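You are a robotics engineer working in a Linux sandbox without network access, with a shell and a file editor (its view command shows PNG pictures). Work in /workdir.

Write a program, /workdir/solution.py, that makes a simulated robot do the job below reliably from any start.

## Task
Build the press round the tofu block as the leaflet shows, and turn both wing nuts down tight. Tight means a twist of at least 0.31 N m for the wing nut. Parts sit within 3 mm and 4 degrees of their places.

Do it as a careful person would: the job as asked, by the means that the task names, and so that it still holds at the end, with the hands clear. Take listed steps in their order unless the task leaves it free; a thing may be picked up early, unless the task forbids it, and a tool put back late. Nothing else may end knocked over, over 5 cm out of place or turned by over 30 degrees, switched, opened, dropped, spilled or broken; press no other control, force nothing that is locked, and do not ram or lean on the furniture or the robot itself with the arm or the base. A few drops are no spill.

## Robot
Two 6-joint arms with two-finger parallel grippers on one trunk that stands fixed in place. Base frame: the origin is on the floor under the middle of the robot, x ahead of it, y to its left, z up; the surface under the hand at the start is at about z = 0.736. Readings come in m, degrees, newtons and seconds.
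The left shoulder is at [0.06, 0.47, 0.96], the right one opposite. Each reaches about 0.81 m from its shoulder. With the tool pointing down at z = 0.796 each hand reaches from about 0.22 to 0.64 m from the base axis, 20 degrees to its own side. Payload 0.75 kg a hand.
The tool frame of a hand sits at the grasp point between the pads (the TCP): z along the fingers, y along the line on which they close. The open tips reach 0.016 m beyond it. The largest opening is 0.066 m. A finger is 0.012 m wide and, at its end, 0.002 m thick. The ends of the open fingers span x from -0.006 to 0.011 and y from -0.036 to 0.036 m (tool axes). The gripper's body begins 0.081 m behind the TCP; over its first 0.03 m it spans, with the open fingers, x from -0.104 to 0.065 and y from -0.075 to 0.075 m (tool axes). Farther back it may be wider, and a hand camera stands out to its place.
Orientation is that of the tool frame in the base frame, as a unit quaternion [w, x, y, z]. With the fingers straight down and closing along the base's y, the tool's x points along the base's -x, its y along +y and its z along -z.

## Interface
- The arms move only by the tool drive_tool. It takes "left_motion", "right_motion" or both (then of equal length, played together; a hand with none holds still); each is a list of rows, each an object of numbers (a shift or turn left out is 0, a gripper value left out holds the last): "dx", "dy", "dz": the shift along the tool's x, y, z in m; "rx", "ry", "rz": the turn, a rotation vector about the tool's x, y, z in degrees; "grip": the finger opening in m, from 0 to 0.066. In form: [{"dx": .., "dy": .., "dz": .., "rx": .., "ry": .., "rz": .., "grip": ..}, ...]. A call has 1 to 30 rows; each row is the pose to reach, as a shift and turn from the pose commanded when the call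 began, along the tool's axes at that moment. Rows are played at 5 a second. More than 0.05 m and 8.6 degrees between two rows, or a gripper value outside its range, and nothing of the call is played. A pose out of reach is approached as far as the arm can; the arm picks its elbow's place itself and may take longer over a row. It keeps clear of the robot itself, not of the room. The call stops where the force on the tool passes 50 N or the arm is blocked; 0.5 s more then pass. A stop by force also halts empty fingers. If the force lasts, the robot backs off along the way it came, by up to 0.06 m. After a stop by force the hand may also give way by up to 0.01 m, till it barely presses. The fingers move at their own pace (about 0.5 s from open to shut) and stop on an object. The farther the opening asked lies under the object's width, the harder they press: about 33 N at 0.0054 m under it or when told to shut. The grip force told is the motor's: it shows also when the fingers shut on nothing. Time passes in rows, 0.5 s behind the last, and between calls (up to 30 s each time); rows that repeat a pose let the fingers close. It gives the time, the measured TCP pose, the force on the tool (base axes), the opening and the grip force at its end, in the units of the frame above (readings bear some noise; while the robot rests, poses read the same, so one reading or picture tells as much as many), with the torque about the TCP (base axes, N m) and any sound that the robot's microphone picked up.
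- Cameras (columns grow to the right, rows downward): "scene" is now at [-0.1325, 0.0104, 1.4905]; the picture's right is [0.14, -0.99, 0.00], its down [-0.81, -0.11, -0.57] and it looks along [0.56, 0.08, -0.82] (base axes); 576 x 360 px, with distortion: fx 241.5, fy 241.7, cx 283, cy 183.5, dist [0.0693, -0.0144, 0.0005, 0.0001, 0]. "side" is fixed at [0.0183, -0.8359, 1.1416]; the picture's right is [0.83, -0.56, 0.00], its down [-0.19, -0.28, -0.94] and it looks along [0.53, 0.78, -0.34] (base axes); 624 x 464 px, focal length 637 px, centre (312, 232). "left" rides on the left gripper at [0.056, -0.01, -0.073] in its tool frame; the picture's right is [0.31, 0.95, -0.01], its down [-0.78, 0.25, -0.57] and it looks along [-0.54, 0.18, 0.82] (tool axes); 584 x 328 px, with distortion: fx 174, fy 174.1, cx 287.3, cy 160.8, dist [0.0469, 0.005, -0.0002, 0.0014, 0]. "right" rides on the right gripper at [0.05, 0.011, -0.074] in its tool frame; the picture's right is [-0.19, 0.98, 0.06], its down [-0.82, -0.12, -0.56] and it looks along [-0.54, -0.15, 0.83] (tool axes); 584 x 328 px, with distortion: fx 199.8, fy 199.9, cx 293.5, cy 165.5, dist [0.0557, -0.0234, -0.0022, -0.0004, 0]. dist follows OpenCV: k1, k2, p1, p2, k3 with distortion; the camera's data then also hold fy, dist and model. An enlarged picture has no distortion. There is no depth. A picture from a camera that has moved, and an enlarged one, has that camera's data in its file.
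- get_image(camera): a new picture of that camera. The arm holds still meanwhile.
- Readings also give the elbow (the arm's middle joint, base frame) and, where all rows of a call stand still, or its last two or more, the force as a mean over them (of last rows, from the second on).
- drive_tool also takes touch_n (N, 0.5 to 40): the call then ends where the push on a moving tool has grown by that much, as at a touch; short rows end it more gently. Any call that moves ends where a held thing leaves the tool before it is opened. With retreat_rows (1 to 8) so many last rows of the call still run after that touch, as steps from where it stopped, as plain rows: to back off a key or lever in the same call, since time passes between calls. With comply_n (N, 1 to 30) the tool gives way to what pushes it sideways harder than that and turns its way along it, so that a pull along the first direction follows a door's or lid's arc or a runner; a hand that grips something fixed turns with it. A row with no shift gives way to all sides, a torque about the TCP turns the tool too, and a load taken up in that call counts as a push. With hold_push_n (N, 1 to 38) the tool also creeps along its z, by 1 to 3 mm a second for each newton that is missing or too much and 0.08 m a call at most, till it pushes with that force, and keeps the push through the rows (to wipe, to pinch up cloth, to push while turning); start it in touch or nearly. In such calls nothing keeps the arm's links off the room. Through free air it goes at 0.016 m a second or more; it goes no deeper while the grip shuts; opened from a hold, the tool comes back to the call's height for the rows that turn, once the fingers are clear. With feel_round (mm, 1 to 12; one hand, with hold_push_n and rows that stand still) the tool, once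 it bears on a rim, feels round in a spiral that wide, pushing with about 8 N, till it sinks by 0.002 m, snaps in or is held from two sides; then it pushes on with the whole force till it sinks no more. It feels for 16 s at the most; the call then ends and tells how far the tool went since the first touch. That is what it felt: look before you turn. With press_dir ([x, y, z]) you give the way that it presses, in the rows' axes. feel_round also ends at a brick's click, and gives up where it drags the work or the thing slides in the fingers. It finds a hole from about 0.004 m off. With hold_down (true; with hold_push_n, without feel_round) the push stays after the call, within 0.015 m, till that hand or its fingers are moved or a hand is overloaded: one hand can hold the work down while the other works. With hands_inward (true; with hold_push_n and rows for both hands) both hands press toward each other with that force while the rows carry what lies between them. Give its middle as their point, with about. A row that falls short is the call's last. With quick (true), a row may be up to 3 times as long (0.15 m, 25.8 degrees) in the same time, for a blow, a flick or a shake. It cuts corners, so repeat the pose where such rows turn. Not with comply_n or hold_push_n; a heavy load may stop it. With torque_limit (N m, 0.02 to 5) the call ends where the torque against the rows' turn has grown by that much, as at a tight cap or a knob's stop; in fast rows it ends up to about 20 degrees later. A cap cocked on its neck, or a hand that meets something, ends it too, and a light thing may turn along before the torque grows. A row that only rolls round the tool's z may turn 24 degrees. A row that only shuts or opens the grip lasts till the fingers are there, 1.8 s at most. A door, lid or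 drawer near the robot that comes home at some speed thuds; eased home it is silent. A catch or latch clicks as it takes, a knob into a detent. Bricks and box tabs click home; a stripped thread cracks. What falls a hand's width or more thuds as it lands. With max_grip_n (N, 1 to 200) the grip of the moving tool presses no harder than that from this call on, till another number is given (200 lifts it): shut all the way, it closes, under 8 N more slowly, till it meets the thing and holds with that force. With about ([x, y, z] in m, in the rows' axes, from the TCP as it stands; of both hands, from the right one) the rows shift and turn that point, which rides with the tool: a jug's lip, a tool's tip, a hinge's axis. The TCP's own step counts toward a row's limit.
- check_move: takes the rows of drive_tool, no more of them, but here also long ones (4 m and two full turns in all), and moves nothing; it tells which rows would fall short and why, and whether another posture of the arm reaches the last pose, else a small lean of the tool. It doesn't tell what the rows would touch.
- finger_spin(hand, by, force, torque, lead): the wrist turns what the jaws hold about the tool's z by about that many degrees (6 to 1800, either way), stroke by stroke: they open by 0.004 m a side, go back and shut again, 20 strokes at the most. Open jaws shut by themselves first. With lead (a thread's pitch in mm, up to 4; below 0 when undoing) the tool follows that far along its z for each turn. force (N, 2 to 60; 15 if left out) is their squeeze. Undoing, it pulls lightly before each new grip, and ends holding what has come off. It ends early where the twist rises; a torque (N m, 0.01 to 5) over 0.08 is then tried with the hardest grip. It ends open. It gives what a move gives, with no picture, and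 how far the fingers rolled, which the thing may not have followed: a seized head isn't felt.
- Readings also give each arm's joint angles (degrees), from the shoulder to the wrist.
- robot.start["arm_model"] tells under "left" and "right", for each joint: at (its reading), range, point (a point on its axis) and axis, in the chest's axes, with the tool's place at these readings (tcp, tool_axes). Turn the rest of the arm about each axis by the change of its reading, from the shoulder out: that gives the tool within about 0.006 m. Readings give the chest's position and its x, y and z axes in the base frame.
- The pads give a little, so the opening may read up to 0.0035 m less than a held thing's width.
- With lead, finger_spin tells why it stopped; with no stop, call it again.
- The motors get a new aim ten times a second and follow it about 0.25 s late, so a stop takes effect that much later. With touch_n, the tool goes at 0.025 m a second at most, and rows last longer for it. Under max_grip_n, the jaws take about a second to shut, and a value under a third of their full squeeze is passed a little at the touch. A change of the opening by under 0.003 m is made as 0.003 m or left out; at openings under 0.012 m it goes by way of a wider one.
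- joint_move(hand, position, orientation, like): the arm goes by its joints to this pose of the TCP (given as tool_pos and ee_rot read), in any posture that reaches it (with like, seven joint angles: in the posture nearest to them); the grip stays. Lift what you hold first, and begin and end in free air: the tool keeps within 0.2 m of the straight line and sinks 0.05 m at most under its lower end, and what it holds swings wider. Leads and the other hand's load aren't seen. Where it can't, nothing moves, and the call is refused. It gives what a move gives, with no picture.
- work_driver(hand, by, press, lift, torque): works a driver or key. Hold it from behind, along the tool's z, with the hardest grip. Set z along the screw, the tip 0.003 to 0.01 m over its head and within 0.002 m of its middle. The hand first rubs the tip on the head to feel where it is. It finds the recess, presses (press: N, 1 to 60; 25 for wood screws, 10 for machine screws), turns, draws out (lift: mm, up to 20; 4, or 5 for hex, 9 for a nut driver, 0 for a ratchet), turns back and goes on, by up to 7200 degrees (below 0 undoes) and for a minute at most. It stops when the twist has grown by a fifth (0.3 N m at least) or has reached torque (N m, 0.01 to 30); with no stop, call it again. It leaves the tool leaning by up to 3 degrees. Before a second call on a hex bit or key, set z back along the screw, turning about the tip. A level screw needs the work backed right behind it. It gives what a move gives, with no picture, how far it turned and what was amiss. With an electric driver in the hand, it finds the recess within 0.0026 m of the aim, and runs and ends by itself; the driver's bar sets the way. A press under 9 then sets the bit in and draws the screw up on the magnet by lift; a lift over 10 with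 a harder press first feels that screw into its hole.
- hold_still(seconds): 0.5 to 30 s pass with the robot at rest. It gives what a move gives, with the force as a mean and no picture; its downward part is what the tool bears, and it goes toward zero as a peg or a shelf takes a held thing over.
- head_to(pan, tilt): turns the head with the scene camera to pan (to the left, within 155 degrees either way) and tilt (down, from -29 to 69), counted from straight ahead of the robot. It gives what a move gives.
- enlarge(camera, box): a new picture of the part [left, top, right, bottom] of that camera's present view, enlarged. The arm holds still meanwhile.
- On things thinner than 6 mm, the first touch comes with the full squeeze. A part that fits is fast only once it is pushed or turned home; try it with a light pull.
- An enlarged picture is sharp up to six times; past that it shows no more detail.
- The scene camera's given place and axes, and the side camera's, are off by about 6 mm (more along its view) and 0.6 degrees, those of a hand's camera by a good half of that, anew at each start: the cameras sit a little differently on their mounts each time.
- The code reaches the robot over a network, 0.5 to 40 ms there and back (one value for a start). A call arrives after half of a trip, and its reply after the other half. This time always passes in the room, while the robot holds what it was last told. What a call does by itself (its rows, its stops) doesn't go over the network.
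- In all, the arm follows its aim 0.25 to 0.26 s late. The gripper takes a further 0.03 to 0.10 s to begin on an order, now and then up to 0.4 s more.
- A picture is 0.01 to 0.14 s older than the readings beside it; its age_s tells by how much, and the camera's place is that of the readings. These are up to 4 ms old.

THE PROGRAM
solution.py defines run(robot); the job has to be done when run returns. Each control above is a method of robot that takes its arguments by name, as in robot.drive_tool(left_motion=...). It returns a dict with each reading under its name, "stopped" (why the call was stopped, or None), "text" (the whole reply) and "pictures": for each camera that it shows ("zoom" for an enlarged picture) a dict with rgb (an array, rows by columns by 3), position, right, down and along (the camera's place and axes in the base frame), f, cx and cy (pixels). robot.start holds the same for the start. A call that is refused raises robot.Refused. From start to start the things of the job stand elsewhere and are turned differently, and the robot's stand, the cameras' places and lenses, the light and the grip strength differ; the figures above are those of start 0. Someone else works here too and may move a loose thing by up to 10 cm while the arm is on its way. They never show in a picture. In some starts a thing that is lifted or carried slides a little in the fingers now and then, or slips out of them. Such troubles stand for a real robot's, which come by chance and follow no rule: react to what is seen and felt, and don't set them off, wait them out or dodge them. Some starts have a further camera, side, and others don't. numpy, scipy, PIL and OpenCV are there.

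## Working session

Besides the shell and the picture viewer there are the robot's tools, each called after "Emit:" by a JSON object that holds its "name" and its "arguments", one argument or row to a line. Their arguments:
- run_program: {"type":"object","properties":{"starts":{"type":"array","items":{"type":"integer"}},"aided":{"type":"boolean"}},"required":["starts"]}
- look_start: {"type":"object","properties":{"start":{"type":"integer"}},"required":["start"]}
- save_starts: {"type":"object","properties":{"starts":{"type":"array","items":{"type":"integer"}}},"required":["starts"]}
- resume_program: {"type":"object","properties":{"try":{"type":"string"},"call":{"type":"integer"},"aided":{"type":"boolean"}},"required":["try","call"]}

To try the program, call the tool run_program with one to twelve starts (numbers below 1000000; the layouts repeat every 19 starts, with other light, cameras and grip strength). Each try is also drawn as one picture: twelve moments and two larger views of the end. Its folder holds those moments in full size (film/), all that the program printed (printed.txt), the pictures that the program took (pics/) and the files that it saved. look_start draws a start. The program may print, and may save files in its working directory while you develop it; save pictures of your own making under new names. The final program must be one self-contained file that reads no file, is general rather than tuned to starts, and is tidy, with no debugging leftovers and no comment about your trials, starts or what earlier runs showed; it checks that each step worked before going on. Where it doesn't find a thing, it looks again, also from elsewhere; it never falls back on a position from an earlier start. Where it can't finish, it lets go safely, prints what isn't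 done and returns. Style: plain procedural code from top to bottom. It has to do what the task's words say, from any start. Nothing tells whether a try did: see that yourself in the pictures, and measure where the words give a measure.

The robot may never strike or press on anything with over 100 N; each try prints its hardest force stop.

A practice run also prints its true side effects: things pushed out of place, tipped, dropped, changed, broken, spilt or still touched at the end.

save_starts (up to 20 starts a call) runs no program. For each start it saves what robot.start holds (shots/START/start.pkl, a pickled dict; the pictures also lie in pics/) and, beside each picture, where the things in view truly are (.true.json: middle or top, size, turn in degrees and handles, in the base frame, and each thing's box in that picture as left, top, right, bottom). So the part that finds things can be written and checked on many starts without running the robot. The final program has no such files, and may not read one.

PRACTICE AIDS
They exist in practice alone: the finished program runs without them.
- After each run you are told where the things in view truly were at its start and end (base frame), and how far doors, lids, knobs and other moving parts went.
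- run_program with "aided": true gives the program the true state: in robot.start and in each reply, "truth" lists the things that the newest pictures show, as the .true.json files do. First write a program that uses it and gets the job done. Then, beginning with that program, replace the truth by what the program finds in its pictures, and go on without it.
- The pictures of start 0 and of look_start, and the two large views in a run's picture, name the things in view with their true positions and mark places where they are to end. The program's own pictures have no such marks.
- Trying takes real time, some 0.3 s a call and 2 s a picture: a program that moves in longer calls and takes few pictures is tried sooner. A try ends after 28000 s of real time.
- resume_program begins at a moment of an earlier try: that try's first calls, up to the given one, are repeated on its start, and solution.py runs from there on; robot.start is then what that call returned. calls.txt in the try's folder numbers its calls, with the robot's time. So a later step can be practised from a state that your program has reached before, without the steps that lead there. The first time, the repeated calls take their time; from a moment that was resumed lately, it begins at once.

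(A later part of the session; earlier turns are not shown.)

```bash
cd /workdir && cat src/h_plan.py src/i_steps.py
```

```text
# ---------------------------------------------------------------- choosing grips and ways

HOVER = 0.035
# Ways to pinch a part, in mm: turns of the closing line, width, places along and across that line, heights of the
# fingertips, top of the faces.
PINCHES = {"tofu": [([0], 50, 0, (0, 10, 20, 32, 44), (12, 18, 24), 38)],
           "dish": [([90], 3, 71, (0, 12, 24), (6, 7.5), 12), ([0], 3, 39, (0, 28, 56), (6, 7.5), 12)],
           "narrow side": [([0], 12, 0, (0, 20, 40, 52), (7, 11), 20), ([90], 11.25, 79.4, (0,), (12.5, 14), 20)],
           "wide end": [([0], 12, 0, (0, 10, 20, 47), (26, 32), 40)],
           "wide side": [([0], 12, 0, (0, 20, 40, 52), (25, 30, 32), 40)],
           "narrow end": [([0], 12, 0, (0, 10, 20, 47), (7, 11), 20)],
           "plate": [([0], 24, 0, (0, 14, 27), (17, 22, 25), 33)],
           "bar": [([0], 28, 0, (0, 20, 45, 80, 108), (5, 9, 12), 18)],
           "collar": [(range(0, 180, 15), 21, 0, (0,), (4, 6), 10)],
           "nut": [([-20, 0, 20], 16, 0, (0,), (4, 6), 10), ([90], WING_SPAN, 0, (0,), (9,), 20)]}
DRAG_SPOTS = {"bar": [(x, 0, BAR - 2) for x in (-ROD_X, ROD_X)], "collar": [(0, 0, COLLAR - 2)],
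              "plate": [(x, y, 12) for x in (-48, 0, 48) for y in (-21, 21)], "nut": [(0, 0, HUB)]}
TILTS, LEANS = (0, 12, 24, 34, 42, 48), (0, 7, 15, 22, 29, 36, 42)
SAFE_OFFSET = {"tofu": 12, "plate": 25}
FINGERTIP = np.r_[2.7, 0, TIP] * MM


def both_signs(values):
    return sorted({sign * value for value in values for sign in (-1, 1)})


def combinations(*choices):
    return np.array(list(itertools.product(*choices)), float).T


def pinch_poses(tips, spin, tilt, lean, flip):
    """Tool poses with the fingertips at these points, tilted about the closing line and leaning across it."""
    poses = np.tile(np.eye(4), (len(spin), 1, 1))
    poses[:, :3, :3] = (Rotation.from_euler("ZYX", np.c_[spin, 180 + tilt, lean] * DEG)
                        * Rotation.from_rotvec(np.outer(flip * DEG, Z))).as_matrix()
    poses[:, :3, 3] = tips
    return poses @ shift(-FINGERTIP)


def grips_on(part):
    """Poses of the tool in the part's frame with their widths and costs. A board pinched askew settles square."""
    kind, size = part["kind"], part["shape"]["size"]
    families, safe = [], SAFE_OFFSET.get(kind, 45)
    for spins, width, aside, places, heights, top in PINCHES[kind]:
        side, place, tilt, lean, spin, height, flip = combinations(
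            *(both_signs(values) for values in ((aside,), places, TILTS, LEANS if len(places) > 1 else (0,))),
            spins, heights, (0, 180))
        tips = Rotation.from_rotvec(np.outer(spin * DEG, Z)).apply(np.c_[place, side, height]) * size
        depth = top - height - width / 2 * abs(np.tan(lean * DEG)) * np.cos(tilt * DEG) + 5 * abs(np.sin(tilt * DEG))
        cost = (0.6 * (tilt / 45) ** 2 + (lean / 10) ** 2 + np.minimum((place / safe) ** 2, 1.5)
                + 0.05 * (height - heights[0]) + 6 * ramp(depth, 6, 1) ** 2)
        balanced = (abs(place) < 1.2 * safe) & (kind != "dish")
        coaxial = shift(X * FINGERTIP * (width == WING_SPAN))
        families.append(subset(dict(
            pose=pinch_poses(tips, spin, tilt, lean, flip) @ coaxial,
            settled=pinch_poses(tips, spin, tilt, lean * (width != BOARD), flip) @ coaxial,
            placing=(tilt == 0) & (width == WING_SPAN) if kind == "nut" else balanced & (abs(lean) < 10),
            balanced=balanced, width=width * size + 0 * cost, depth=depth * size, cost=cost), depth > 1))
    return {name: np.concatenate([family[name] for family in families]) for name in families[0]}


def subset(grips, which):
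    return {name: values[which] for name, values in grips.items()}


def obstacles(cell, *but):
    """What a hand has to keep clear of. Guards keep it well off the tofu's top and out from under the bar."""
    guards = [dict(shape=cell["shapes"][part["kind"] + " guard"], pose=part["pose"])
              for part in cell["built"] if part["kind"] in ("tofu", "bar") and not among(part, but)]
    return [body for body in cell["parts"] + cell["fixtures"] if not among(body, but)] + guards


def reach_costs(arm, poses):
    joints = joints_for(arm, poses)
    costs = (ramp(joints[..., 2], 55 * DEG, 26 * DEG) ** 2 + ramp(joints[..., 4], 35 * DEG, 14 * DEG) ** 2
             + ramp(abs(joints[..., 5]), 150 * DEG, 168 * DEG) + 0.5 * ramp(joints[..., 1], 66 * DEG, 69 * DEG))
    return np.where(within_limits(joints), costs, np.inf)


def room_costs(arm, poses, openings, bodies, wanted):
    """What it costs that the hand has less than the wanted room; room under the fingertips counts threefold."""
    rooms = np.zeros(len(poses))
    for opening in np.unique(openings):
        own = poses[openings == opening]
        shape = gripper_shape(min(opening, OPEN), arm["mount"][:3, 3])
        room = gaps(shape, own, bodies, wanted)
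        tight = (room > 0) & (room < wanted)
        room[tight] = np.minimum(3 * room[tight], gaps(shape, shift(Z * 4 * MM) @ own[tight], bodies, wanted))
        rooms[openings == opening] = np.minimum(room, 3 * (lowest(shape, own) - TABLE))
    return np.where(rooms > 0, 4 * ramp(rooms, wanted, 0) ** 2, np.inf)


def hand_costs(arm, poses, openings, bodies, wanted, hover=HOVER):
    """How hard it is for the arm to come down to these poses with the wanted room round its hand; inf if it can't."""
    costs = np.maximum(reach_costs(arm, poses), reach_costs(arm, shift(Z * hover) @ poses))
    reached = np.isfinite(costs)
    costs[reached] += room_costs(arm, poses[reached], np.broadcast_to(openings, costs.shape)[reached], bodies, wanted)
    return costs


def openings_for(widths):
    return np.clip(widths + np.c_[[26, 16, 8]] * MM, 0.013, OPEN)


def pick_options(cell, arm, part, grips):
    """The grips by which the arm can take the part, each with its opening, the best first."""
    bodies = obstacles(cell, part) if part["kind"] == "dish" else obstacles(cell)
    openings = openings_for(grips["width"])
    costs = np.array([hand_costs(arm, part["pose"] @ grips["pose"], opening, bodies, 7 * MM) for opening in openings])
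    grips = dict(grips, cost=grips["cost"] + costs.min(0), opening=np.choose(costs.argmin(0), openings))
    return subset(grips, np.argsort(grips["cost"])[:np.isfinite(grips["cost"]).sum()])


def place_costs(cell, arm, part, aims, grips):
    """For each aim (a pose for the part, how far above it must hover, a cost) and grip, how hard it is to get there."""
    return np.array([aim["cost"] + hand_costs(arm, aim["pose"] @ grips["settled"], grips["width"] + 4 * MM,
                                              obstacles(cell, part), 5 * MM, aim["hover"]) for aim in aims])


def placing_grips(cell, arm, part, aims, grips):
    grips = subset(grips, grips["placing"])
    _, firsts, same = np.unique(grips["settled"], axis=0, return_index=True, return_inverse=True)
    grips["cost"] = grips["cost"] + place_costs(cell, arm, part, aims, subset(grips, firsts)).min(0)[same.ravel()]
    return subset(grips, np.argsort(grips["cost"])[:np.isfinite(grips["cost"]).sum()])


def free_motions(cell, group, keep_clear=()):
    """Motions over the table that would leave these parts at a free spot."""
    origin = group[0]["pose"][:3, 3]
    places = np.mgrid[0.28:0.66:0.025, -0.55:0.56:0.025, 0:1].reshape(3, -1).T + Z * origin[2]
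    turns = [turn(Z * yaw * DEG, origin) for yaw in range(-90, 91, 15)]
    places = places[np.linalg.norm(places - origin, axis=1) < (0.75 if group[0]["kind"] == "nut" else 0.3)]
    motions = np.array([shift(place - origin) @ yaw for place in places for yaw in turns])
    for part in group:
        spots = motions @ part["pose"]
        far = (spots[:, 0, :3] @ part["shape"]["corners"].T).max(1) + spots[:, 0, 3]
        motions = motions[(far < 0.68) & (gaps(part["shape"], spots, obstacles(cell, *group) + list(keep_clear)) > 0.02)]
    return motions


def slide_track(origin, motions):
    """The motions on the way to these, for a slide in which the origin goes straight."""
    start = shift(origin)
    return np.array([[twist(whole * share, origin) for share in np.linspace(0, 1, 9)[1:]]
                     for whole in (difference(start, motion @ start) for motion in motions)]).reshape(-1, 8, 4, 4)


def staging_plan(cell, group, motions, onward):
    """The best way to give the parts one of these motions by the last of them; onward is what each motion costs."""
    best, part = dict(cost=np.inf), group[-1]
    origin, others = group[0]["pose"][:3, 3], obstacles(cell, *group)
    shifts = (motions @ np.r_[origin, 1])[:, :3] - origin
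    costs = onward + 3 * np.linalg.norm(shifts, axis=1) + 0.5 * (1 - motions[:, 0, 0])
    good = np.argsort(costs)[:600]
    tracks, costs = slide_track(origin, motions[good]) @ part["pose"], costs[good]
    room = gaps(part["shape"], tracks.reshape(-1, 4, 4), others).reshape(-1, 8)
    slides = room.min(1, initial=1) > min(8 * MM, gaps(part["shape"], [part["pose"]], others)[0])
    for arm in cell["arms"] if len(good) else []:
        options = pick_options(cell, arm, part, grips_on(part))
        for grip in (subset(options, number) for number in range(min(len(options["cost"]), 80))):
            tools = tracks @ [between(grip["pose"], grip["settled"], share) for share in np.linspace(0, 1, 9)[1:]]
            totals = grip["cost"] + costs + np.where(slides, 0, 0.7 if grip["balanced"] else np.inf)
            few = np.argsort(totals + reach_costs(arm, tools[:, -1]))[:8]
            if totals[few].min() < best["cost"]:
                on_way = hand_costs(arm, tools[few].reshape(-1, 4, 4), grip["opening"], others, 7 * MM).reshape(-1, 8)
                sliding_too = slides[few] & (on_way.max(1) < on_way[:, -1] + 1 + grip["cost"])
                totals = grip["cost"] + costs[few] + np.where(
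                    sliding_too, on_way.max(1), on_way[:, -1] + (0.7 if grip["balanced"] else np.inf))
                if totals.min() < best["cost"]:
                    best = dict(cost=totals.min(), arm=arm, part=part, grip=grip, group=group,
                                slide=sliding_too[totals.argmin()], tools=tools[few[totals.argmin()]],
                                spot=tracks[few[totals.argmin()], -1])
    return best


def with_dish(cell, part):
    """The part, and its dish if it lies on one."""
    return [part] + [dish for dish in parts_of(cell, "dish")
                     if part["kind"] == "tofu" and length((dish["pose"] - part["pose"])[:3, 3]) < 0.035]


def retake_costs(arm, part, grips, motions, others):
    """For each motion of the part, how hard it would be afterwards to take it by the best of these grips."""
    result = np.full(len(motions), np.inf)
    for number in range(min(len(grips["cost"]), 12)):
        tool, openings = part["pose"] @ grips["pose"][number], openings_for(grips["width"][number])[:, 0]
        cost = grips["cost"][number] + room_costs(arm, np.array([tool] * 3), openings, [part], 7 * MM).min()
        open_yet = result > cost + reach_costs(arm, motions @ tool) + 0.3
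        result[open_yet] = np.minimum(result[open_yet],
                                      cost + hand_costs(arm, motions[open_yet] @ tool, openings[0], others, 0.015))
    return result


def plan_transfer(cell, part, aims):
    """How to take the part: straight to one of its aims, or first to a spot where it can be gripped better."""
    group, grips = with_dish(cell, part), grips_on(part)
    placings = [(arm, placing_grips(cell, arm, part, aims, grips)) for arm in cell["arms"]]
    plans = [dict(cost=np.inf)]
    for arm, placing in placings:
        options = pick_options(cell, arm, part, placing)
        plans += [dict(cost=cost, arm=arm, part=part, grip=subset(options, 0)) for cost in options["cost"][:1]]
    detour = 2 if part["kind"] == "tofu" else 1.2
    if cheapest(plans)["cost"] > detour:
        motions = free_motions(cell, group)
        onward = [retake_costs(arm, part, placing, motions, obstacles(cell, *group)) for arm, placing in placings]
        plans.append(staging_plan(cell, group, motions, detour + np.min(onward, 0)))
        if cheapest(plans)["cost"] > 8:
            above = motions @ shift(part["pose"][:3, 3] + Z * HOVER) @ turn(Y * np.pi)
            onward = np.min([reach_costs(arm, above) for arm in cell["arms"]], 0)
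            onward[np.linalg.norm((above - part["pose"])[:, :2, 3], axis=1) < 0.05] = np.inf
            plans += [staging_plan(cell, group, motions, 8 + onward), drag_plan(cell, part)]
    return cheapest(plans)


def drag_plan(cell, part):
    """How to draw a part nearer with the shut fingertips pressed on its top."""
    plans, others = [], obstacles(cell, part)
    spots = np.array(DRAG_SPOTS.get(part["kind"], []), float).reshape(-1, 3) * part["shape"]["size"]
    for arm, spot in itertools.product(cell["arms"], carry_points(part["pose"], spots)):
        away = unit((spot - arm["shoulder"]) * [1, 1, 0])
        aside, tilt, flip = combinations((-40, -20, 0, 20, 40), (25, 32, 39, 45, 50), (0, 180))
        tips = spot + 5 * MM * (np.outer(np.cos(tilt * DEG), away) + np.outer(np.sin(tilt * DEG), Z))
        tools = pinch_poses(tips, np.full_like(tilt, np.arctan2(away[1], away[0]) / DEG), -tilt, 0 * tilt, flip)
        motions = np.array([shift(carry_points(turn(Z * angle * DEG), -0.06 * away)) for angle in aside])
        costs = abs(aside) / 40 + 4 * ramp(gaps(part["shape"], motions @ part["pose"], others), 0.015, 0)
        costs += sum(hand_costs(arm, poses, 0.0, others, 7 * MM, 0.015) for poses in (tools, motions @ tools)) / 2
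        plans.append(dict(cost=7 + costs.min(), arm=arm, part=part, tool=tools[costs.argmin()],
                          drag=motions[costs.argmin()]))
    return cheapest(plans)


def cheapest(plans):
    return min(plans, key=lambda plan: plan["cost"], default=dict(cost=np.inf))


def raised(arm, joints, level):
    """The joints with the tool lifted to that height over the table, drawn in where the reach needs it."""
    pose = shift(Z * max(0, TABLE + level - true_pose(arm, joints)[2, 3])) @ arm_frames(arm, joints)[-1]
    wrist = carry_points(pose, -HAND * Z) - arm["shoulder"]
    excess = max(0, length(wrist[:2]) - np.sqrt(0.601 ** 2 - wrist[2] ** 2))
    return np.clip(solve_joints(arm, shift(-unit(wrist * [1, 1, 0]) * excess) @ pose), LOWEST, HIGHEST)


def clear_path(cell, arm, goal):
    """The lowest way to these joints on which the hand and its load keep clear of everything."""
    hand = gripper_shape(max(arm["opening"], arm["grip"]), arm["mount"][:3, 3])
    loads = [(hand, np.eye(4))] + ([(arm["held"]["shape"], arm["hold"])] if arm["held"] else [])
    bodies = obstacles(cell, arm["held"])
    for level in np.arange(0.03, 0.31, 0.03):
        path = [raised(arm, arm["joints"], level), raised(arm, goal, level), goal]
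        poses = np.array([true_pose(arm, joints) for joints in np.linspace(path[0], path[1], 30)])
        if all(min(gaps(shape, poses @ hold, bodies).min(), lowest(shape, poses @ hold).min() - TABLE) > 0.014
               for shape, hold in loads):
            break
    return path


def travel(cell, arm, goal):
    follow(cell, [(arm, clear_path(cell, arm, goal))], 0.02 if arm["held"] else 0.03)
    forget_error(arm, LOCAL)


def parked_joints(arm):
    return solve_joints(arm, shift((0.26, 0.62 * np.sign(arm["shoulder"][1]), TABLE + 0.28)) @ turn(Y * np.pi))


def park(cell, *but):
    """Takes the arms out of the head's view and out of each other's way."""
    for arm in cell["arms"]:
        if not among(arm, but) and length(arm["joints"] - parked_joints(arm)) > 10 * DEG:
            travel(cell, arm, parked_joints(arm))


# ---------------------------------------------------------------- taking a part and setting it down

def grip_force(part):
    return 5 if part["kind"] == "tofu" else 200


def part_ends(part):
    return np.array([-X, X]) * 0.8 * part["shape"]["corners"][:, 0].max()


def load_ends(arm):
    return carry_points(arm["hold"], part_ends(arm["held"]))


def look_at_load(cell, arm, factor=1):
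    """Sees how the load sits in the fingers now; factor widens the search."""
    part, tool = arm["held"], hand_pose(arm)
    if part["kind"] == "tofu":
        part["shape"] = finished(tofu_shape(np.clip(arm["opening"] / cell["size"], 40, 50)), cell["size"])
    part["pose"] = tool @ arm["hold"]
    spread = factor * np.r_[1.5 * MM, 0.5 * MM, 1.5 * MM, 1 * DEG, 2.5 * DEG, 0.7 * DEG]
    if arm["opening"] < 1.5 * MM or not look(cell, arm, part, spread, tool[:3, :3], carry_points(tool, Z * 0.012)):
        raise Failed(f"the {part['kind']} is not seen in the fingers")
    arm["hold"] = inverse(hand_pose(arm)) @ part["pose"]


def look_at_lying(cell, arm, part, far, angle):
    """Sees where a part lies. Its turn doesn't show if it is round, and is then left as it was."""
    before = part["pose"]
    if not look(cell, arm, part, [far, far, 0, 0, 0, angle]):
        raise Failed(f"the {part['kind']} is not where it was")
    if part["kind"] == "collar":
        part["pose"] = shift(part["pose"][:3, 3] - before[:3, 3]) @ before


def close_round(cell, arm, part, grip, force):
    """Comes down from above the part and shuts the fingers on it."""
    goal, tips = part["pose"] @ grip["pose"], FINGERTIP + np.array([-Y, Y]) * grip["opening"] / 2
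    line_up(cell, arm, shift(Z * min(grip["depth"] + 8 * MM, HOVER - 3 * MM)) @ goal, tips, 1.5 * MM)
    step_to(cell, arm, shift(Z * 5 * MM) @ goal, tips)
    sink(cell, arm, goal, tips, 1.2 * MM)
    centre(cell, arm, goal, tips, 1.2 * MM, 0.5)
    miss = difference(hand_pose(arm), goal)
    if length(miss[:3]) > 4 * MM:
        raise Failed(f"the fingers did not get round the {part['kind']}")
    set_grip(cell, arm, 0, force)
    print('   pick miss', miss / U6, 'opening', arm["opening"] / MM, 'of', grip["width"] / MM)
    if arm["opening"] < 0.8 * grip["width"] - 4 * MM:
        raise Failed(f"the fingers missed the {part['kind']}")
    arm.update(held=part, hold=inverse(hand_pose(arm)) @ part["pose"])


def take_hold(cell, arm, part, grip, force):
    park(cell, arm)
    arm["grip"] = grip["opening"]
    travel(cell, arm, joints_for(arm, shift(Z * HOVER) @ part["pose"] @ grip["pose"]))
    look_at_lying(cell, arm, part, 3 * MM, 3 * DEG)
    if not len(pick_options(cell, arm, part, subset(grip, None))["cost"]):
        raise Failed(f"the {part['kind']} has shifted")
    close_round(cell, arm, part, grip, force)


def check_load(cell, arm, factor=1):
    """Looks at the load, and fails if it has slid so far that the fingers barely have it."""
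    look_at_load(cell, arm, factor)
    if carry_points(inverse(arm["hold"]), FINGERTIP)[2] > arm["shallowest"]:
        raise Failed(f"the {arm['held']['kind']} has slid in the fingers")


def pick_up(cell, arm, part, grip):
    take_hold(cell, arm, part, grip, grip_force(part))
    arm["hold"] = inverse(grip["settled"]) @ grip["pose"] @ arm["hold"]
    arm["shallowest"] = carry_points(grip["pose"], FINGERTIP)[2] + 0.5 * grip["depth"] + 2 * MM
    move_straight(cell, arm, shift(Z * HOVER) @ hand_pose(arm), 8 * MM)
    forget_error(arm, LOCAL, 3)
    check_load(cell, arm, 2)


def let_go(cell, arm, hover=HOVER):
    """Opens the fingers as far as there is room, and draws them off along their faces."""
    part, pose = arm["held"], hand_pose(arm)
    if part:
        part.update(pose=pose @ arm["hold"], shape=cell["shapes"].get(part["kind"], part["shape"]))
    openings = np.clip(arm["opening"] + np.r_[9, 26, 16, 12, 7] * MM, 0.013, OPEN)
    set_grip(cell, arm, openings[room_costs(arm, np.array([pose] * 5), openings, obstacles(cell), 0.012).argmin()])
    arm["held"] = None
    print('      opened', arm['opening'] / MM)
    move_straight(cell, arm, shift(hover * (Z - pose[2, 1] * pose[:3, 1])) @ pose, 5 * MM)
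    forget_error(arm, LOCAL, 3)


def set_down(cell, arm, spot):
    goal, ends = spot @ inverse(arm["hold"]), load_ends(arm)
    if not np.isfinite(hand_costs(arm, goal[None], arm["opening"], obstacles(cell, arm["held"]), 7 * MM)[0]):
        raise Failed(f"the {arm['held']['kind']} sits badly in the fingers")
    travel(cell, arm, joints_for(arm, shift(Z * HOVER) @ goal))
    step_to(cell, arm, shift(Z * 8 * MM) @ goal, ends)
    sink(cell, arm, goal, ends)
    let_go(cell, arm)


def put_away(cell, arm):
    """Stands the load at a free spot, or the tofu on its dish."""
    part = arm["held"]
    if part["kind"] == "tofu":
        spots = np.array([dish["pose"] @ level_pose(Z * DISH_FLOOR * MM, yaw)
                          for dish in parts_of(cell, "dish") for yaw in (0, np.pi)]).reshape(-1, 4, 4)
    else:
        part["pose"] = level_pose(np.r_[part["pose"][:2, 3], TABLE], yaw_of(part["pose"]))
        spots = free_motions(cell, [part]) @ part["pose"]
    costs = hand_costs(arm, spots @ inverse(arm["hold"]), arm["opening"] + 0.02, obstacles(cell, part), 7 * MM)
    costs += 3 * np.linalg.norm((spots - part["pose"])[:, :3, 3], axis=1)
    if not np.isfinite(costs.min(initial=np.inf)):
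        raise Failed(f"the {part['kind']} can't be stood anywhere")
    set_down(cell, arm, spots[costs.argmin()])
    part["pose"] = spots[costs.argmin()]


def stage(cell, plan):
    """Slides or carries a part to another spot on the table."""
    arm, part, grip, spot = plan["arm"], plan["part"], plan["grip"], plan["spot"]
    if plan["slide"]:
        take_hold(cell, arm, part, grip, min(grip_force(part), 20))
        riders = [(other, inverse(part["pose"]) @ other["pose"]) for other in plan["group"]]
        follow(cell, [(arm, joints_for(arm, shift(Z * MM) @ plan["tools"]))], 6 * MM, False)
        let_go(cell, arm)
    else:
        pick_up(cell, arm, part, grip)
        riders = [(part, np.eye(4))]
        set_down(cell, arm, spot)
    moved = difference(spot, part["pose"]) * [1, 1, 0, 0, 0, 1]
    for other, offset in riders:
        other["pose"] = twist(moved, spot[:3, 3]) @ spot @ offset
    review(cell)



def drag(cell, plan):
    arm, part = plan["arm"], plan["part"]
    park(cell, arm)
    arm["grip"], touch = 0.0, inverse(part["pose"]) @ plan["tool"]
    travel(cell, arm, joints_for(arm, shift(Z * 0.015) @ plan["tool"]))
    look_at_lying(cell, arm, part, 3 * MM, 3 * DEG)
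    goal = part["pose"] @ touch
    line_up(cell, arm, shift(Z * 7 * MM) @ goal, [FINGERTIP], 1.5 * MM)
    sink(cell, arm, goal, [FINGERTIP], -2 * MM)
    step_to(cell, arm, hand_pose(arm), [FINGERTIP], False, 0.014)
    path = straight_path(arm, plan["drag"] @ hand_pose(arm))
    follow(cell, [(arm, path + np.eye(6)[1] * 1.2 * DEG)], 4 * MM, False)
    print('   dragged', difference(plan['drag'] @ goal, hand_pose(arm)) / U6, cell['robot'].last[arm['side'] + '_contact_force'])
    part["pose"] = plan["drag"] @ part["pose"]
    move_straight(cell, arm, shift(Z * HOVER) @ hand_pose(arm), 8 * MM)
    arm["grip"] = OPEN
    review(cell)
```

```bash
cd /workdir && cat src/j_base.py src/k_build.py src/l_nuts.py src/n_run.py; cat /tmp/s.py /tmp/n.py
```

```text
# ---------------------------------------------------------------- bringing the base within reach

def rod_grip(cell, arm, poses):
    """The best grip low on the nearer rod for taking the base through these poses, and its cost."""
    base = cell["base"]
    end = np.sign(base["pose"][:3, 0] @ Y * arm["shoulder"][1])
    grips = pinch_poses(np.r_[end * ROD_X, 0, 45] * cell["size"],
                        *combinations(range(0, 360, 10), (25, 35, 45, 52), [0], (0, 180))) @ shift(Z * 8 * MM)
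    costs = sum(hand_costs(arm, pose @ grips, 0.036, obstacles(cell, base) + [dict(base, pose=pose)], 0.012)
                for pose in poses)
    return grips[costs.argmin()], costs.min()


def base_track(cell, goal):
    return np.array([between(cell["base"]["pose"], goal, share) for share in np.linspace(0, 1, 9)])


def best_stand(cell):
    """Where both arms reach over the base best, with the fewest parts in the way there."""
    base, options = cell["base"], []
    yaw = np.sign(yaw_of(base["pose"])) * 90 * DEG
    for y in np.arange(-0.07, 0.011, 0.005):
        track = base_track(cell, level_pose(cell["front"] + (0.126, y, 0), yaw))
        blockers = [part for part in cell["parts"][1:] if gaps(base["shape"], track[1:], [part]).min() < 8 * MM]
        options.append((len(blockers) + 30 * abs(y + 0.035), track, blockers))
    return min(options, key=lambda option: option[0])[1:]


def pull_base(cell):
    base = cell["base"]
    track, blockers = best_stand(cell)
    for part in blockers:
        group = with_dish(cell, part)
        motions = free_motions(cell, group, [dict(base, pose=pose) for pose in track])
        plan = staging_plan(cell, group, motions, 0)
        print('ASIDE', part['kind'], plan['cost'])
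        if not np.isfinite(plan["cost"]):
            raise Failed(f"the {part['kind']} is in the base's way")
        stage(cell, plan)
    grips = []
    for arm in cell["arms"]:
        grip, cost = rod_grip(cell, arm, track[::2])
        if not np.isfinite(cost):
            raise Failed("the rods can't be reached")
        grips.append(grip)
        arm["grip"] = 0.036
        travel(cell, arm, joints_for(arm, shift(Z * HOVER) @ base["pose"] @ grip))
        if not look(cell, arm, base, [3 * MM, 3 * MM, 0, 0, 0, 2 * DEG]):
            raise Failed("the base is not where it was")
        move_straight(cell, arm, base["pose"] @ grip, 8 * MM)
        set_grip(cell, arm, 0, 15)
    follow(cell, [(arm, joints_for(arm, track[1:] @ grip)) for arm, grip in zip(cell["arms"], grips)], 6 * MM, False)
    for arm, grip in zip(cell["arms"], grips):
        print(difference(hand_pose(arm), track[-1] @ grip) / U6)
    base["pose"] = shift(np.mean([difference(track[-1] @ grip, hand_pose(arm))[:3] * [1, 1, 0]
                                  for arm, grip in zip(cell["arms"], grips)], 0)) @ track[-1]
    for arm in cell["arms"]:
        set_grip(cell, arm, 0.036)
        move_straight(cell, arm, shift(Z * HOVER) @ hand_pose(arm), 8 * MM)
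    if not look(cell, cell["arms"][1], base, [6 * MM, 6 * MM, 0, 0, 0, 3 * DEG]):
        raise Failed("the base did not follow")


# ---------------------------------------------------------------- building the press

# In the leaflet's order: a part's places on the base (x, y, z in mm, and its turn), how far above them it starts to
# engage, and the boards that it has to line up with.
STEPS = {"tofu": ([(0, 0, BED, 0)], 0, ()),
         "narrow side": ([(0, y, DECK, 0) for y in (-SIDE_Y, SIDE_Y)], 0, ()),
         "wide end": ([(x, 0, DECK, 90) for x in (-END_X, END_X)], 20, ("narrow side",)),
         "wide side": ([(0, y, DECK + 20, 0) for y in (-SIDE_Y, SIDE_Y)], 20, ("wide end",)),
         "narrow end": ([(x, 0, DECK + 40, 90) for x in (-END_X, END_X)], 20, ("wide side",)),
         "plate": ([(0, 0, BED + TOFU, 0)], 18, ("wide side", "narrow end")),
         "bar": ([(0, 0, BED + TOFU + PLATE, 0)], 40, ()),
         "collar": ([(x, 0, BED + TOFU + PLATE + BAR, 0) for x in (-ROD_X, ROD_X)], 22, ()),
         "nut": ([(x, 0, BED + TOFU + PLATE + BAR + COLLAR, 0) for x in (-ROD_X, ROD_X)], 12, ())}
TOLERANCES = {"tofu": 1.8 * MM, "narrow side": 1.3 * MM, "wide end": 2 * MM}


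def free_places(cell, kind):
    return [place for place in STEPS[kind][0] if all(part["place"] != place for part in cell["built"])]


def place_pose(cell, place):
    return cell["base"]["pose"] @ level_pose(np.array(place[:3]) * cell["size"], place[3] * DEG)


def seat_pose(cell, kind, place):
    """Where a part is lowered. This follows the boards that are there; the first boards land clear of the bed."""
    seat = shift(outward(cell, place) * 2 * MM * (kind == "narrow side")) @ place_pose(cell, place)
    posts = carry_points(cell["base"]["pose"], np.array(box_corners((-END_X, -SIDE_Y, 0), (END_X, SIDE_Y, 0))[::2])
                         * cell["size"]) * [1, 1, 0] + Z * seat[2, 3]
    rates, moves = [], []
    for board in (part for part in cell["built"] if part["kind"] in STEPS[kind][2]):
        own = place_pose(cell, board["place"])
        motion = twist(offset_from(board["pose"], own), own[:3, 3])
        for post in posts:
            on_board, on_seat = (abs(carry_points(inverse(pose), post)[1]) < 5 * MM for pose in (own, seat))
            if on_board and (on_seat or kind == "plate"):
                rates.append(np.c_[X, Y, np.cross(Z, post - seat[:3, 3])][:2])
                moves.append((carry_points(motion, post) - post)[:2])
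    if rates:
        x, y, yaw = np.linalg.lstsq(np.concatenate(rates), np.concatenate(moves))[0]
        seat = twist(np.r_[x, y, 0, 0, 0, yaw], seat[:3, 3]) @ seat
    return seat


def aims_for(cell, kind):
    """The ways in which a part may be put into a free place, each with a cost."""
    turns = [turn(Z * yaw * DEG) for yaw in range(0, 360, {"collar": 90, "nut": 30}.get(kind, 180))]
    return [dict(place=place, turn=yaw, pose=place_pose(cell, place) @ yaw, hover=approach(cell, kind, place)[0, 2], cost=0)
            for place in free_places(cell, kind) for yaw in turns]


def outward(cell, place):
    return cell["base"]["pose"][:3, :3] @ unit(np.r_[place[:2], 0])


def approach(cell, kind, place):
    """The shifts from a seat at which a part stops on its way in. The lowest boards come down wide of the tofu."""
    entry = STEPS[kind][1]
    stops = [(52, 9), (entry + 10, 4)] if place[2] == DECK else [(entry + 18, 0), (entry + 9, 0)]
    return np.array(stops + [(entry + 3, 0)]) @ [Z, outward(cell, place)] * cell["size"]


def lower_into(cell, arm, pose, height):
    """Lowers the load to that height over the pose. Where it catches, it is rubbed round, lifted and tried again.

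    A wide end is not rubbed, as that would roll the loose boards under it over.
    """
    goal, ends = pose @ inverse(arm["hold"]), load_ends(arm)
    aim = goal
    for offset in np.r_[np.zeros((3, 3)), ring_ways(4)[[0, 2, 1, 3]] * 1.2 * MM, [0 * Z]]:
        caught = sink(cell, arm, aim, ends, height + 0.5 * MM)
        if caught < height + 2.5 * MM:
            return True
        steer(cell, arm, goal, ends, 0, 1.2 * MM * (arm["held"]["kind"] != "wide end"))
        print('      rub', difference(goal, hand_pose(arm)) / U6)
        if height_over(arm, goal, ends) > caught - 1.5 * MM:
            aim = shift(offset) @ goal
            line_up(cell, arm, shift(Z * (caught + 2.5 * MM)) @ aim, ends, 0.8 * MM, False)
    return False


def best_aim(cell, arm, width):
    part = arm["held"]
    aims = aims_for(cell, part["kind"])
    costs = place_costs(cell, arm, part, aims, dict(settled=inverse(arm["hold"])[None], width=width))[:, 0]
    if not np.isfinite(costs.min()):
        raise Failed(f"the {part['kind']} sits badly in the fingers")
    if part["kind"] == "nut":
        costs += [0.5 * joints_for(arm, aim["pose"] @ inverse(arm["hold"]))[5] for aim in aims]
    print('   aim', aims[costs.argmin()]['place'], costs.min())
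    return aims[costs.argmin()]


def bring_over(cell, arm, aim, stops):
    """Takes the load to one stop over its seat after the other, by sight."""
    for stop in stops:
        check_load(cell, arm)
        seat = seat_pose(cell, arm["held"]["kind"], aim["place"]) @ aim["turn"]
        line_up(cell, arm, shift(stop) @ seat @ inverse(arm["hold"]), load_ends(arm),
                0.7 * MM + 0.15 * length(stop - stops[-1]))
    return seat


def settle(cell, arm, place):
    """Slides the load, which rests on its seat, exactly into its place and lets go. Checks that it sits there."""
    part = arm["held"]
    kind = part["kind"]
    if kind in TOLERANCES:
        look_at_load(cell, arm)
        goal = turned_like(place_pose(cell, place), part["pose"]) @ inverse(arm["hold"])
        if abs(level_misses(arm, goal, load_ends(arm))).max() > 3.5 * MM:
            step_to(cell, arm, goal, load_ends(arm), False)
        centre(cell, arm, goal, load_ends(arm), 0.45 * TOLERANCES[kind], 1)
    let_go(cell, arm, 0.055)
    if not look(cell, arm, part, np.r_[[1.5 * MM] * 3, 2 * DEG, DEG, DEG], part["pose"][:3, :3]):
        raise Failed(f"the {kind} is not in its place")
    seat = place_pose(cell, place)
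    offset = offset_from(part["pose"], seat)
    print('   PLACED', kind, offset / U6)
    if carry_points(part["pose"], part_ends(part))[:, 2].max() > seat[2, 3] + 3 * MM or length(offset[:3]) > 0.015:
        raise Failed(f"the {kind} does not sit down in its place")
    part.update(place=place, pose=twist(offset * [1, 1, 0, 0, 0, 1], seat[:3, 3]) @ seat)


def seat_part(cell, arm, aim, seat):
    """Lowers the load into the seat, draws it to the true place once it has engaged, and sets it down there."""
    if STEPS[arm["held"]["kind"]][2]:
        if not lower_into(cell, arm, seat, 5.5 * MM):
            return False
        seat = place_pose(cell, aim["place"]) @ aim["turn"]
        centre(cell, arm, seat @ inverse(arm["hold"]), load_ends(arm), 1.2 * MM, 0.5)
    if not lower_into(cell, arm, seat, 0):
        return False
    settle(cell, arm, aim["place"])
    return True


def put_in(cell, arm, grip):
    part = arm["held"]
    aim = best_aim(cell, arm, grip["width"])
    stops = approach(cell, part["kind"], aim["place"])
    travel(cell, arm, joints_for(arm, shift(stops[0]) @ aim["pose"] @ inverse(arm["hold"])))
    for _ in range(2):
        seat = bring_over(cell, arm, aim, stops[1:])
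        if start_nut(cell, arm, aim) if part["kind"] == "nut" else seat_part(cell, arm, aim, seat):
            cell["built"].append(part)
            return
    raise Failed(f"the {part['kind']} does not go into its place")


def astray(cell, part):
    """How far the farther end of a built part is from its place."""
    seat, ends = turned_like(place_pose(cell, part["place"]), part["pose"]), part_ends(part)
    return np.linalg.norm(carry_points(part["pose"], ends) - carry_points(seat, ends), axis=1).max()


def best_grip(cell, part, which):
    """The best plan for taking the part where it is by a grip with that property."""
    grips, plans = grips_on(part), []
    for arm in cell["arms"]:
        options = pick_options(cell, arm, part, subset(grips, grips[which]))
        plans += [dict(cost=cost, arm=arm, grip=subset(options, 0)) for cost in options["cost"][:1]]
    return cheapest(plans)


def straighten(cell):
    """Measures the press, and sets right the lowest parts for as long as nothing holds them in their places."""
    for lap in range(4):
        inspect(cell)
        print('  INSPECT', *['%s %.2f %s' % (p['kind'][::7], p['match'], (offset_from(p['pose'], place_pose(cell, p['place'])) / U6)[[0, 1, 5]]) for p in cell['built']])
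        movable = cell["built"][:3] if len(cell["built"]) < 5 else cell["built"][:1] * (len(cell["built"]) == 5)
        strays = [part for part in movable if astray(cell, part) > TOLERANCES[part["kind"]] * (1 + 0.2 * lap)]
        plan = best_grip(cell, strays[0], "placing") if strays else dict(cost=np.inf)
        if not np.isfinite(plan["cost"]):
            return
        print('ADJUST', strays[0]['kind'], '%.1f' % plan['cost'], plan['arm']['side'], gd(plan['grip']))
        take_hold(cell, plan["arm"], strays[0], plan["grip"], grip_force(strays[0]))
        settle(cell, plan["arm"], strays[0]["place"])


def clear_press(cell):
    """Takes off whatever lies on the press without being in a place."""
    for part in loose_parts(cell):
        if centre_of(part)[2] > TABLE + DECK * MM and gaps(part["shape"], [part["pose"]], press_parts(cell))[0] < 3 * MM:
            plan = best_grip(cell, part, "balanced")
            if not np.isfinite(plan["cost"]):
                raise Failed(f"the {part['kind']} can't be taken off the press")
            print('CLEAR', part['kind'], '%.1f' % plan['cost'], plan['arm']['side'], gd(plan['grip']))
            pick_up(cell, plan["arm"], part, plan["grip"])
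            put_away(cell, plan["arm"])


def build_in(cell, kind):
    clear_press(cell)
    straighten(cell)
    for _ in range(5):
        aims = aims_for(cell, kind)
        plan = cheapest(plan_transfer(cell, part, aims) for part in parts_of(cell, kind) if not among(part, cell["built"]))
        if not np.isfinite(plan["cost"]):
            raise Failed(f"no hand can take the {kind} where it is")
        print('PLAN', plan['part']['kind'], '%.1f' % plan['cost'], plan['arm']['side'], gd(plan['grip']) if 'grip' in plan else 'DRAG', (plan['slide'], difference(plan['part']['pose'], plan['spot']) / U6) if 'spot' in plan else '')
        if "drag" in plan:
            drag(cell, plan)
        elif "spot" in plan:
            stage(cell, plan)
        else:
            pick_up(cell, plan["arm"], plan["part"], plan["grip"])
            put_in(cell, plan["arm"], plan["grip"])
            return
    raise Failed(f"the {kind} could not be brought within reach")



# ---------------------------------------------------------------- the wing nuts
# A nut is turned by its wing tips, half a turn at a time. Neither is run home before the other is nearly down,
# for the bar would tip.

TIGHT = 0.31
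WANTED_TWIST = 1.45 * TIGHT
HAND_ROLL = np.eye(6)[5]


def roll(cell, arm, angle):
    """Turns the hand about its own axis with a slack wrist. Gives the twist that its motor meets at the end."""
    command = arm["command"] + angle * HAND_ROLL
    command[3:5] = (arm["joints"] + leads(arm, arm["joints"]).mean(0))[3:5]
    play(cell, [(arm, [command] * 2)])
    return -arm["twist"]


def nut_height(cell, nut):
    return (nut["pose"] - place_pose(cell, nut["place"]))[2, 3]


def on_rod(cell, place, pose):
    """The pose of a nut on the rod of that place, as high and turned as this one."""
    return level_pose(np.r_[place_pose(cell, place)[:2, 3], pose[2, 3]], yaw_of(pose))


def look_at_nut(cell, nut):
    nut["pose"] = on_rod(cell, nut["place"], nut["pose"])
    if not look(cell, nut["arm"], nut, [0.3 * MM, 0.3 * MM, 1.5 * MM, 0, 0, 5 * DEG]):
        raise Failed("a nut is not on its rod")
    print('   NUT h %.2f' % (nut_height(cell, nut) / MM), 'base', cell["base"]["pose"][:2, 3] / MM, '%.1f' % (yaw_of(cell["base"]["pose"]) / DEG))


def start_nut(cell, arm, aim):
    """Sets the nut on the tip of its rod and turns it nearly once round. Tells whether it went over the tip."""
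    nut, place, middle = arm["held"], aim["place"], [arm["hold"][:3, 3]]
    sweep = HIGHEST[5] - arm["command"][5]
    for number in range(5):
        goal = level_pose(place_pose(cell, place)[:3, 3], yaw_of(hand_pose(arm) @ arm["hold"])) @ inverse(arm["hold"])
        height = sink(cell, arm, goal, middle, 5 * MM)
        if number < 4:
            steer(cell, arm, goal, middle, 0, 1.2 * MM * (height > 8.5 * cell["size"]))
            print('   start', height / MM, roll(cell, arm, sweep / 4))
    if height > 8.5 * cell["size"]:
        step_to(cell, arm, shift(Z * 0.02) @ goal, middle)
        roll(cell, arm, -sweep)
        return False
    set_grip(cell, arm, OPEN)
    nut.update(place=place, arm=arm, pose=shift(Z * 7 * MM) @ goal @ arm["hold"], friction=[])
    arm["held"] = None
    look_at_nut(cell, nut)
    return True


def wing_grip(nut):
    """The pose in which the hand has the nut by its wing tips, rolled as far back as it can be."""
    grips = pinch_poses(Z * 9 * nut["shape"]["size"], *combinations([90], [0], [0], (0, 180))) @ shift(X * FINGERTIP)
    rolls = joints_for(nut["arm"], nut["pose"] @ grips)[:, 5]
    return nut["pose"] @ grips[np.where(rolls > LOWEST[5] + 8 * DEG, rolls, np.inf).argmin()]


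def stroke(cell, nut, careful):
    """Takes the nut, turns it as far as the wrist goes and lets go. Gives by how far, and whether it got tight."""
    arm, tips = nut["arm"], FINGERTIP + np.array([-Y, Y]) * 0.02
    roll(cell, arm, joints_for(arm, wing_grip(nut))[5] - 6 * DEG - arm["command"][5])
    nut["friction"].append(roll(cell, arm, 6 * DEG))
    look_at_nut(cell, nut)
    line_up(cell, arm, wing_grip(nut), tips, 0.8 * MM, False)
    set_grip(cell, arm, 0)
    if abs(arm["opening"] - WING_SPAN * cell["size"]) > 5 * MM:
        raise Failed("the fingers missed the nut's wings")
    if nut_height(cell, nut) > 6 * MM:
        step_to(cell, arm, hand_pose(arm), tips, False, 3 * MM)
    first, met = arm["joints"][5], 0
    log = []
    while met < WANTED_TWIST and arm["command"][5] < HIGHEST[5] - DEG:
        step = 60 * DEG if not careful else 5 * DEG if met < 0.07 else 1.5 * DEG
        met = roll(cell, arm, min(step, HIGHEST[5] - arm["command"][5])) - np.median(nut["friction"])
        log.append('%.0f:%.2f' % ((arm["joints"][5] - first) / DEG, met))
    print('      stroke fr %.2f op %.1f' % (nut["friction"][-1], arm["opening"] / MM), *log)
    turned = arm["joints"][5] - first
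    roll(cell, arm, arm["joints"][5] - arm["command"][5])
    set_grip(cell, arm, OPEN)
    nut["pose"] = nut["pose"] @ turn(-Z * turned)
    return turned, met >= WANTED_TWIST


def turn_down(cell, nut, lowest_height):
    """Turns the nut till it is down at that height or tight. Gives by how far, and whether it is tight."""
    arm, turned, tight = nut["arm"], 0, False
    park(cell, arm)
    arm["grip"] = OPEN
    travel(cell, arm, joints_for(arm, shift(Z * HOVER) @ wing_grip(nut)))
    look_at_nut(cell, nut)
    line_up(cell, arm, shift(Z * 4 * MM) @ wing_grip(nut), [FINGERTIP], 2 * MM)
    while nut_height(cell, nut) > lowest_height and not tight:
        if turned > 3600 * DEG:
            raise Failed("a nut does not run down")
        more, tight = stroke(cell, nut, lowest_height < 0)
        turned += more
    move_straight(cell, arm, shift(Z * HOVER) @ hand_pose(arm), 8 * MM)
    return turned, tight

# ---------------------------------------------------------------- the whole job

def free_hand(cell, arm):
    """Stands the load somewhere safe if there still is one, and opens the fingers."""
    part = arm["held"]
    if part and not among(part, cell["built"]) and part["kind"] != "dish":
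        set_grip(cell, arm, 0, grip_force(part))
        try:
            if arm["opening"] < 5 * MM:
                raise Failed("it has left the fingers")
            move_straight(cell, arm, shift(Z * 0.02) @ hand_pose(arm), 5 * MM)
            look_at_load(cell, arm, 3)
            put_away(cell, arm)
        except Failed as trouble:
            print(f"The {part['kind']} could not be put away: {trouble}.")
            cell["parts"], arm["held"] = [other for other in cell["parts"] if other is not part], None
    if arm["held"] or arm["grip"] == 0:
        let_go(cell, arm)


def recover(cell):
    for arm in cell["arms"]:
        free_hand(cell, arm)
    review(cell)


def attempt(cell, step, *arguments):
    """Does a step; where that fails, it frees the hands, looks at everything anew and tries again."""
    for number in range(5):
        try:
            if number:
                recover(cell)
            return step(cell, *arguments)
        except Failed as trouble:
            print(f"Trouble: {trouble}.")
    raise Failed("a step failed five times")


T0=time.time()
def work(cell):
    if 'STATE' not in globals(): attempt(cell,pull_base); park(cell); save(cell)
    for kind in STEPS:
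        while free_places(cell,kind):
            attempt(cell,build_in,kind); park(cell); save(cell)
            if time.time()-T0>2400: raise Failed("dev time")
    nuts=parts_of(cell,'nut'); nuts=[p for p in cell['built'] if p['kind']=='nut']
    for w in (0.3,0.55,0.55):
        for nut in nuts: print('TIGHTEN',w); print('TURNED',attempt(cell,tighten,nut,w)/DEG); park(cell); save(cell)
def run(robot):
    import traceback
    t0=time.time(); cell=None
    try: cell=begin(robot); work(cell)
    except Exception as e: print(traceback.format_exc()); say('EXC',repr(e)[:200])
    say('built',cell and len(cell['built']),'real %.0f'%(time.time()-t0),'troubles',open('out.txt').read().count('Trouble'))
def run(robot):
    import traceback
    t0=time.time(); cell=None
    try:
        cell=begin(robot); attempt(cell,pull_base); park(cell)
        STEPS['plate']=(STEPS['plate'][0],0,())
        global straighten; straighten=inspect
        for kind in ('tofu','plate','bar','collar','nut'):
            while free_places(cell,kind):
                attempt(cell,build_in,kind)
                if kind=='nut': print('DOWN',attempt(cell,turn_down,cell['built'][-1],2.2*MM))
                park(cell); save(cell)
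        nuts=cell['built'][-2:]
        for lap in range(6):
            r=[]
            for nut in nuts: r.append(attempt(cell,turn_down,nut,-(0.3+1.0*lap)*MM)); print('TURNED',r[-1]); park(cell); save(cell)
            if all(t and a<8*DEG for a,t in r): break
    except Exception as e: print(traceback.format_exc()); say('EXC',repr(e)[:200])
    say('built',cell and len(cell['built']),'real %.0f'%(time.time()-t0),'troubles',open('out.txt').read().count('Trouble'))
```

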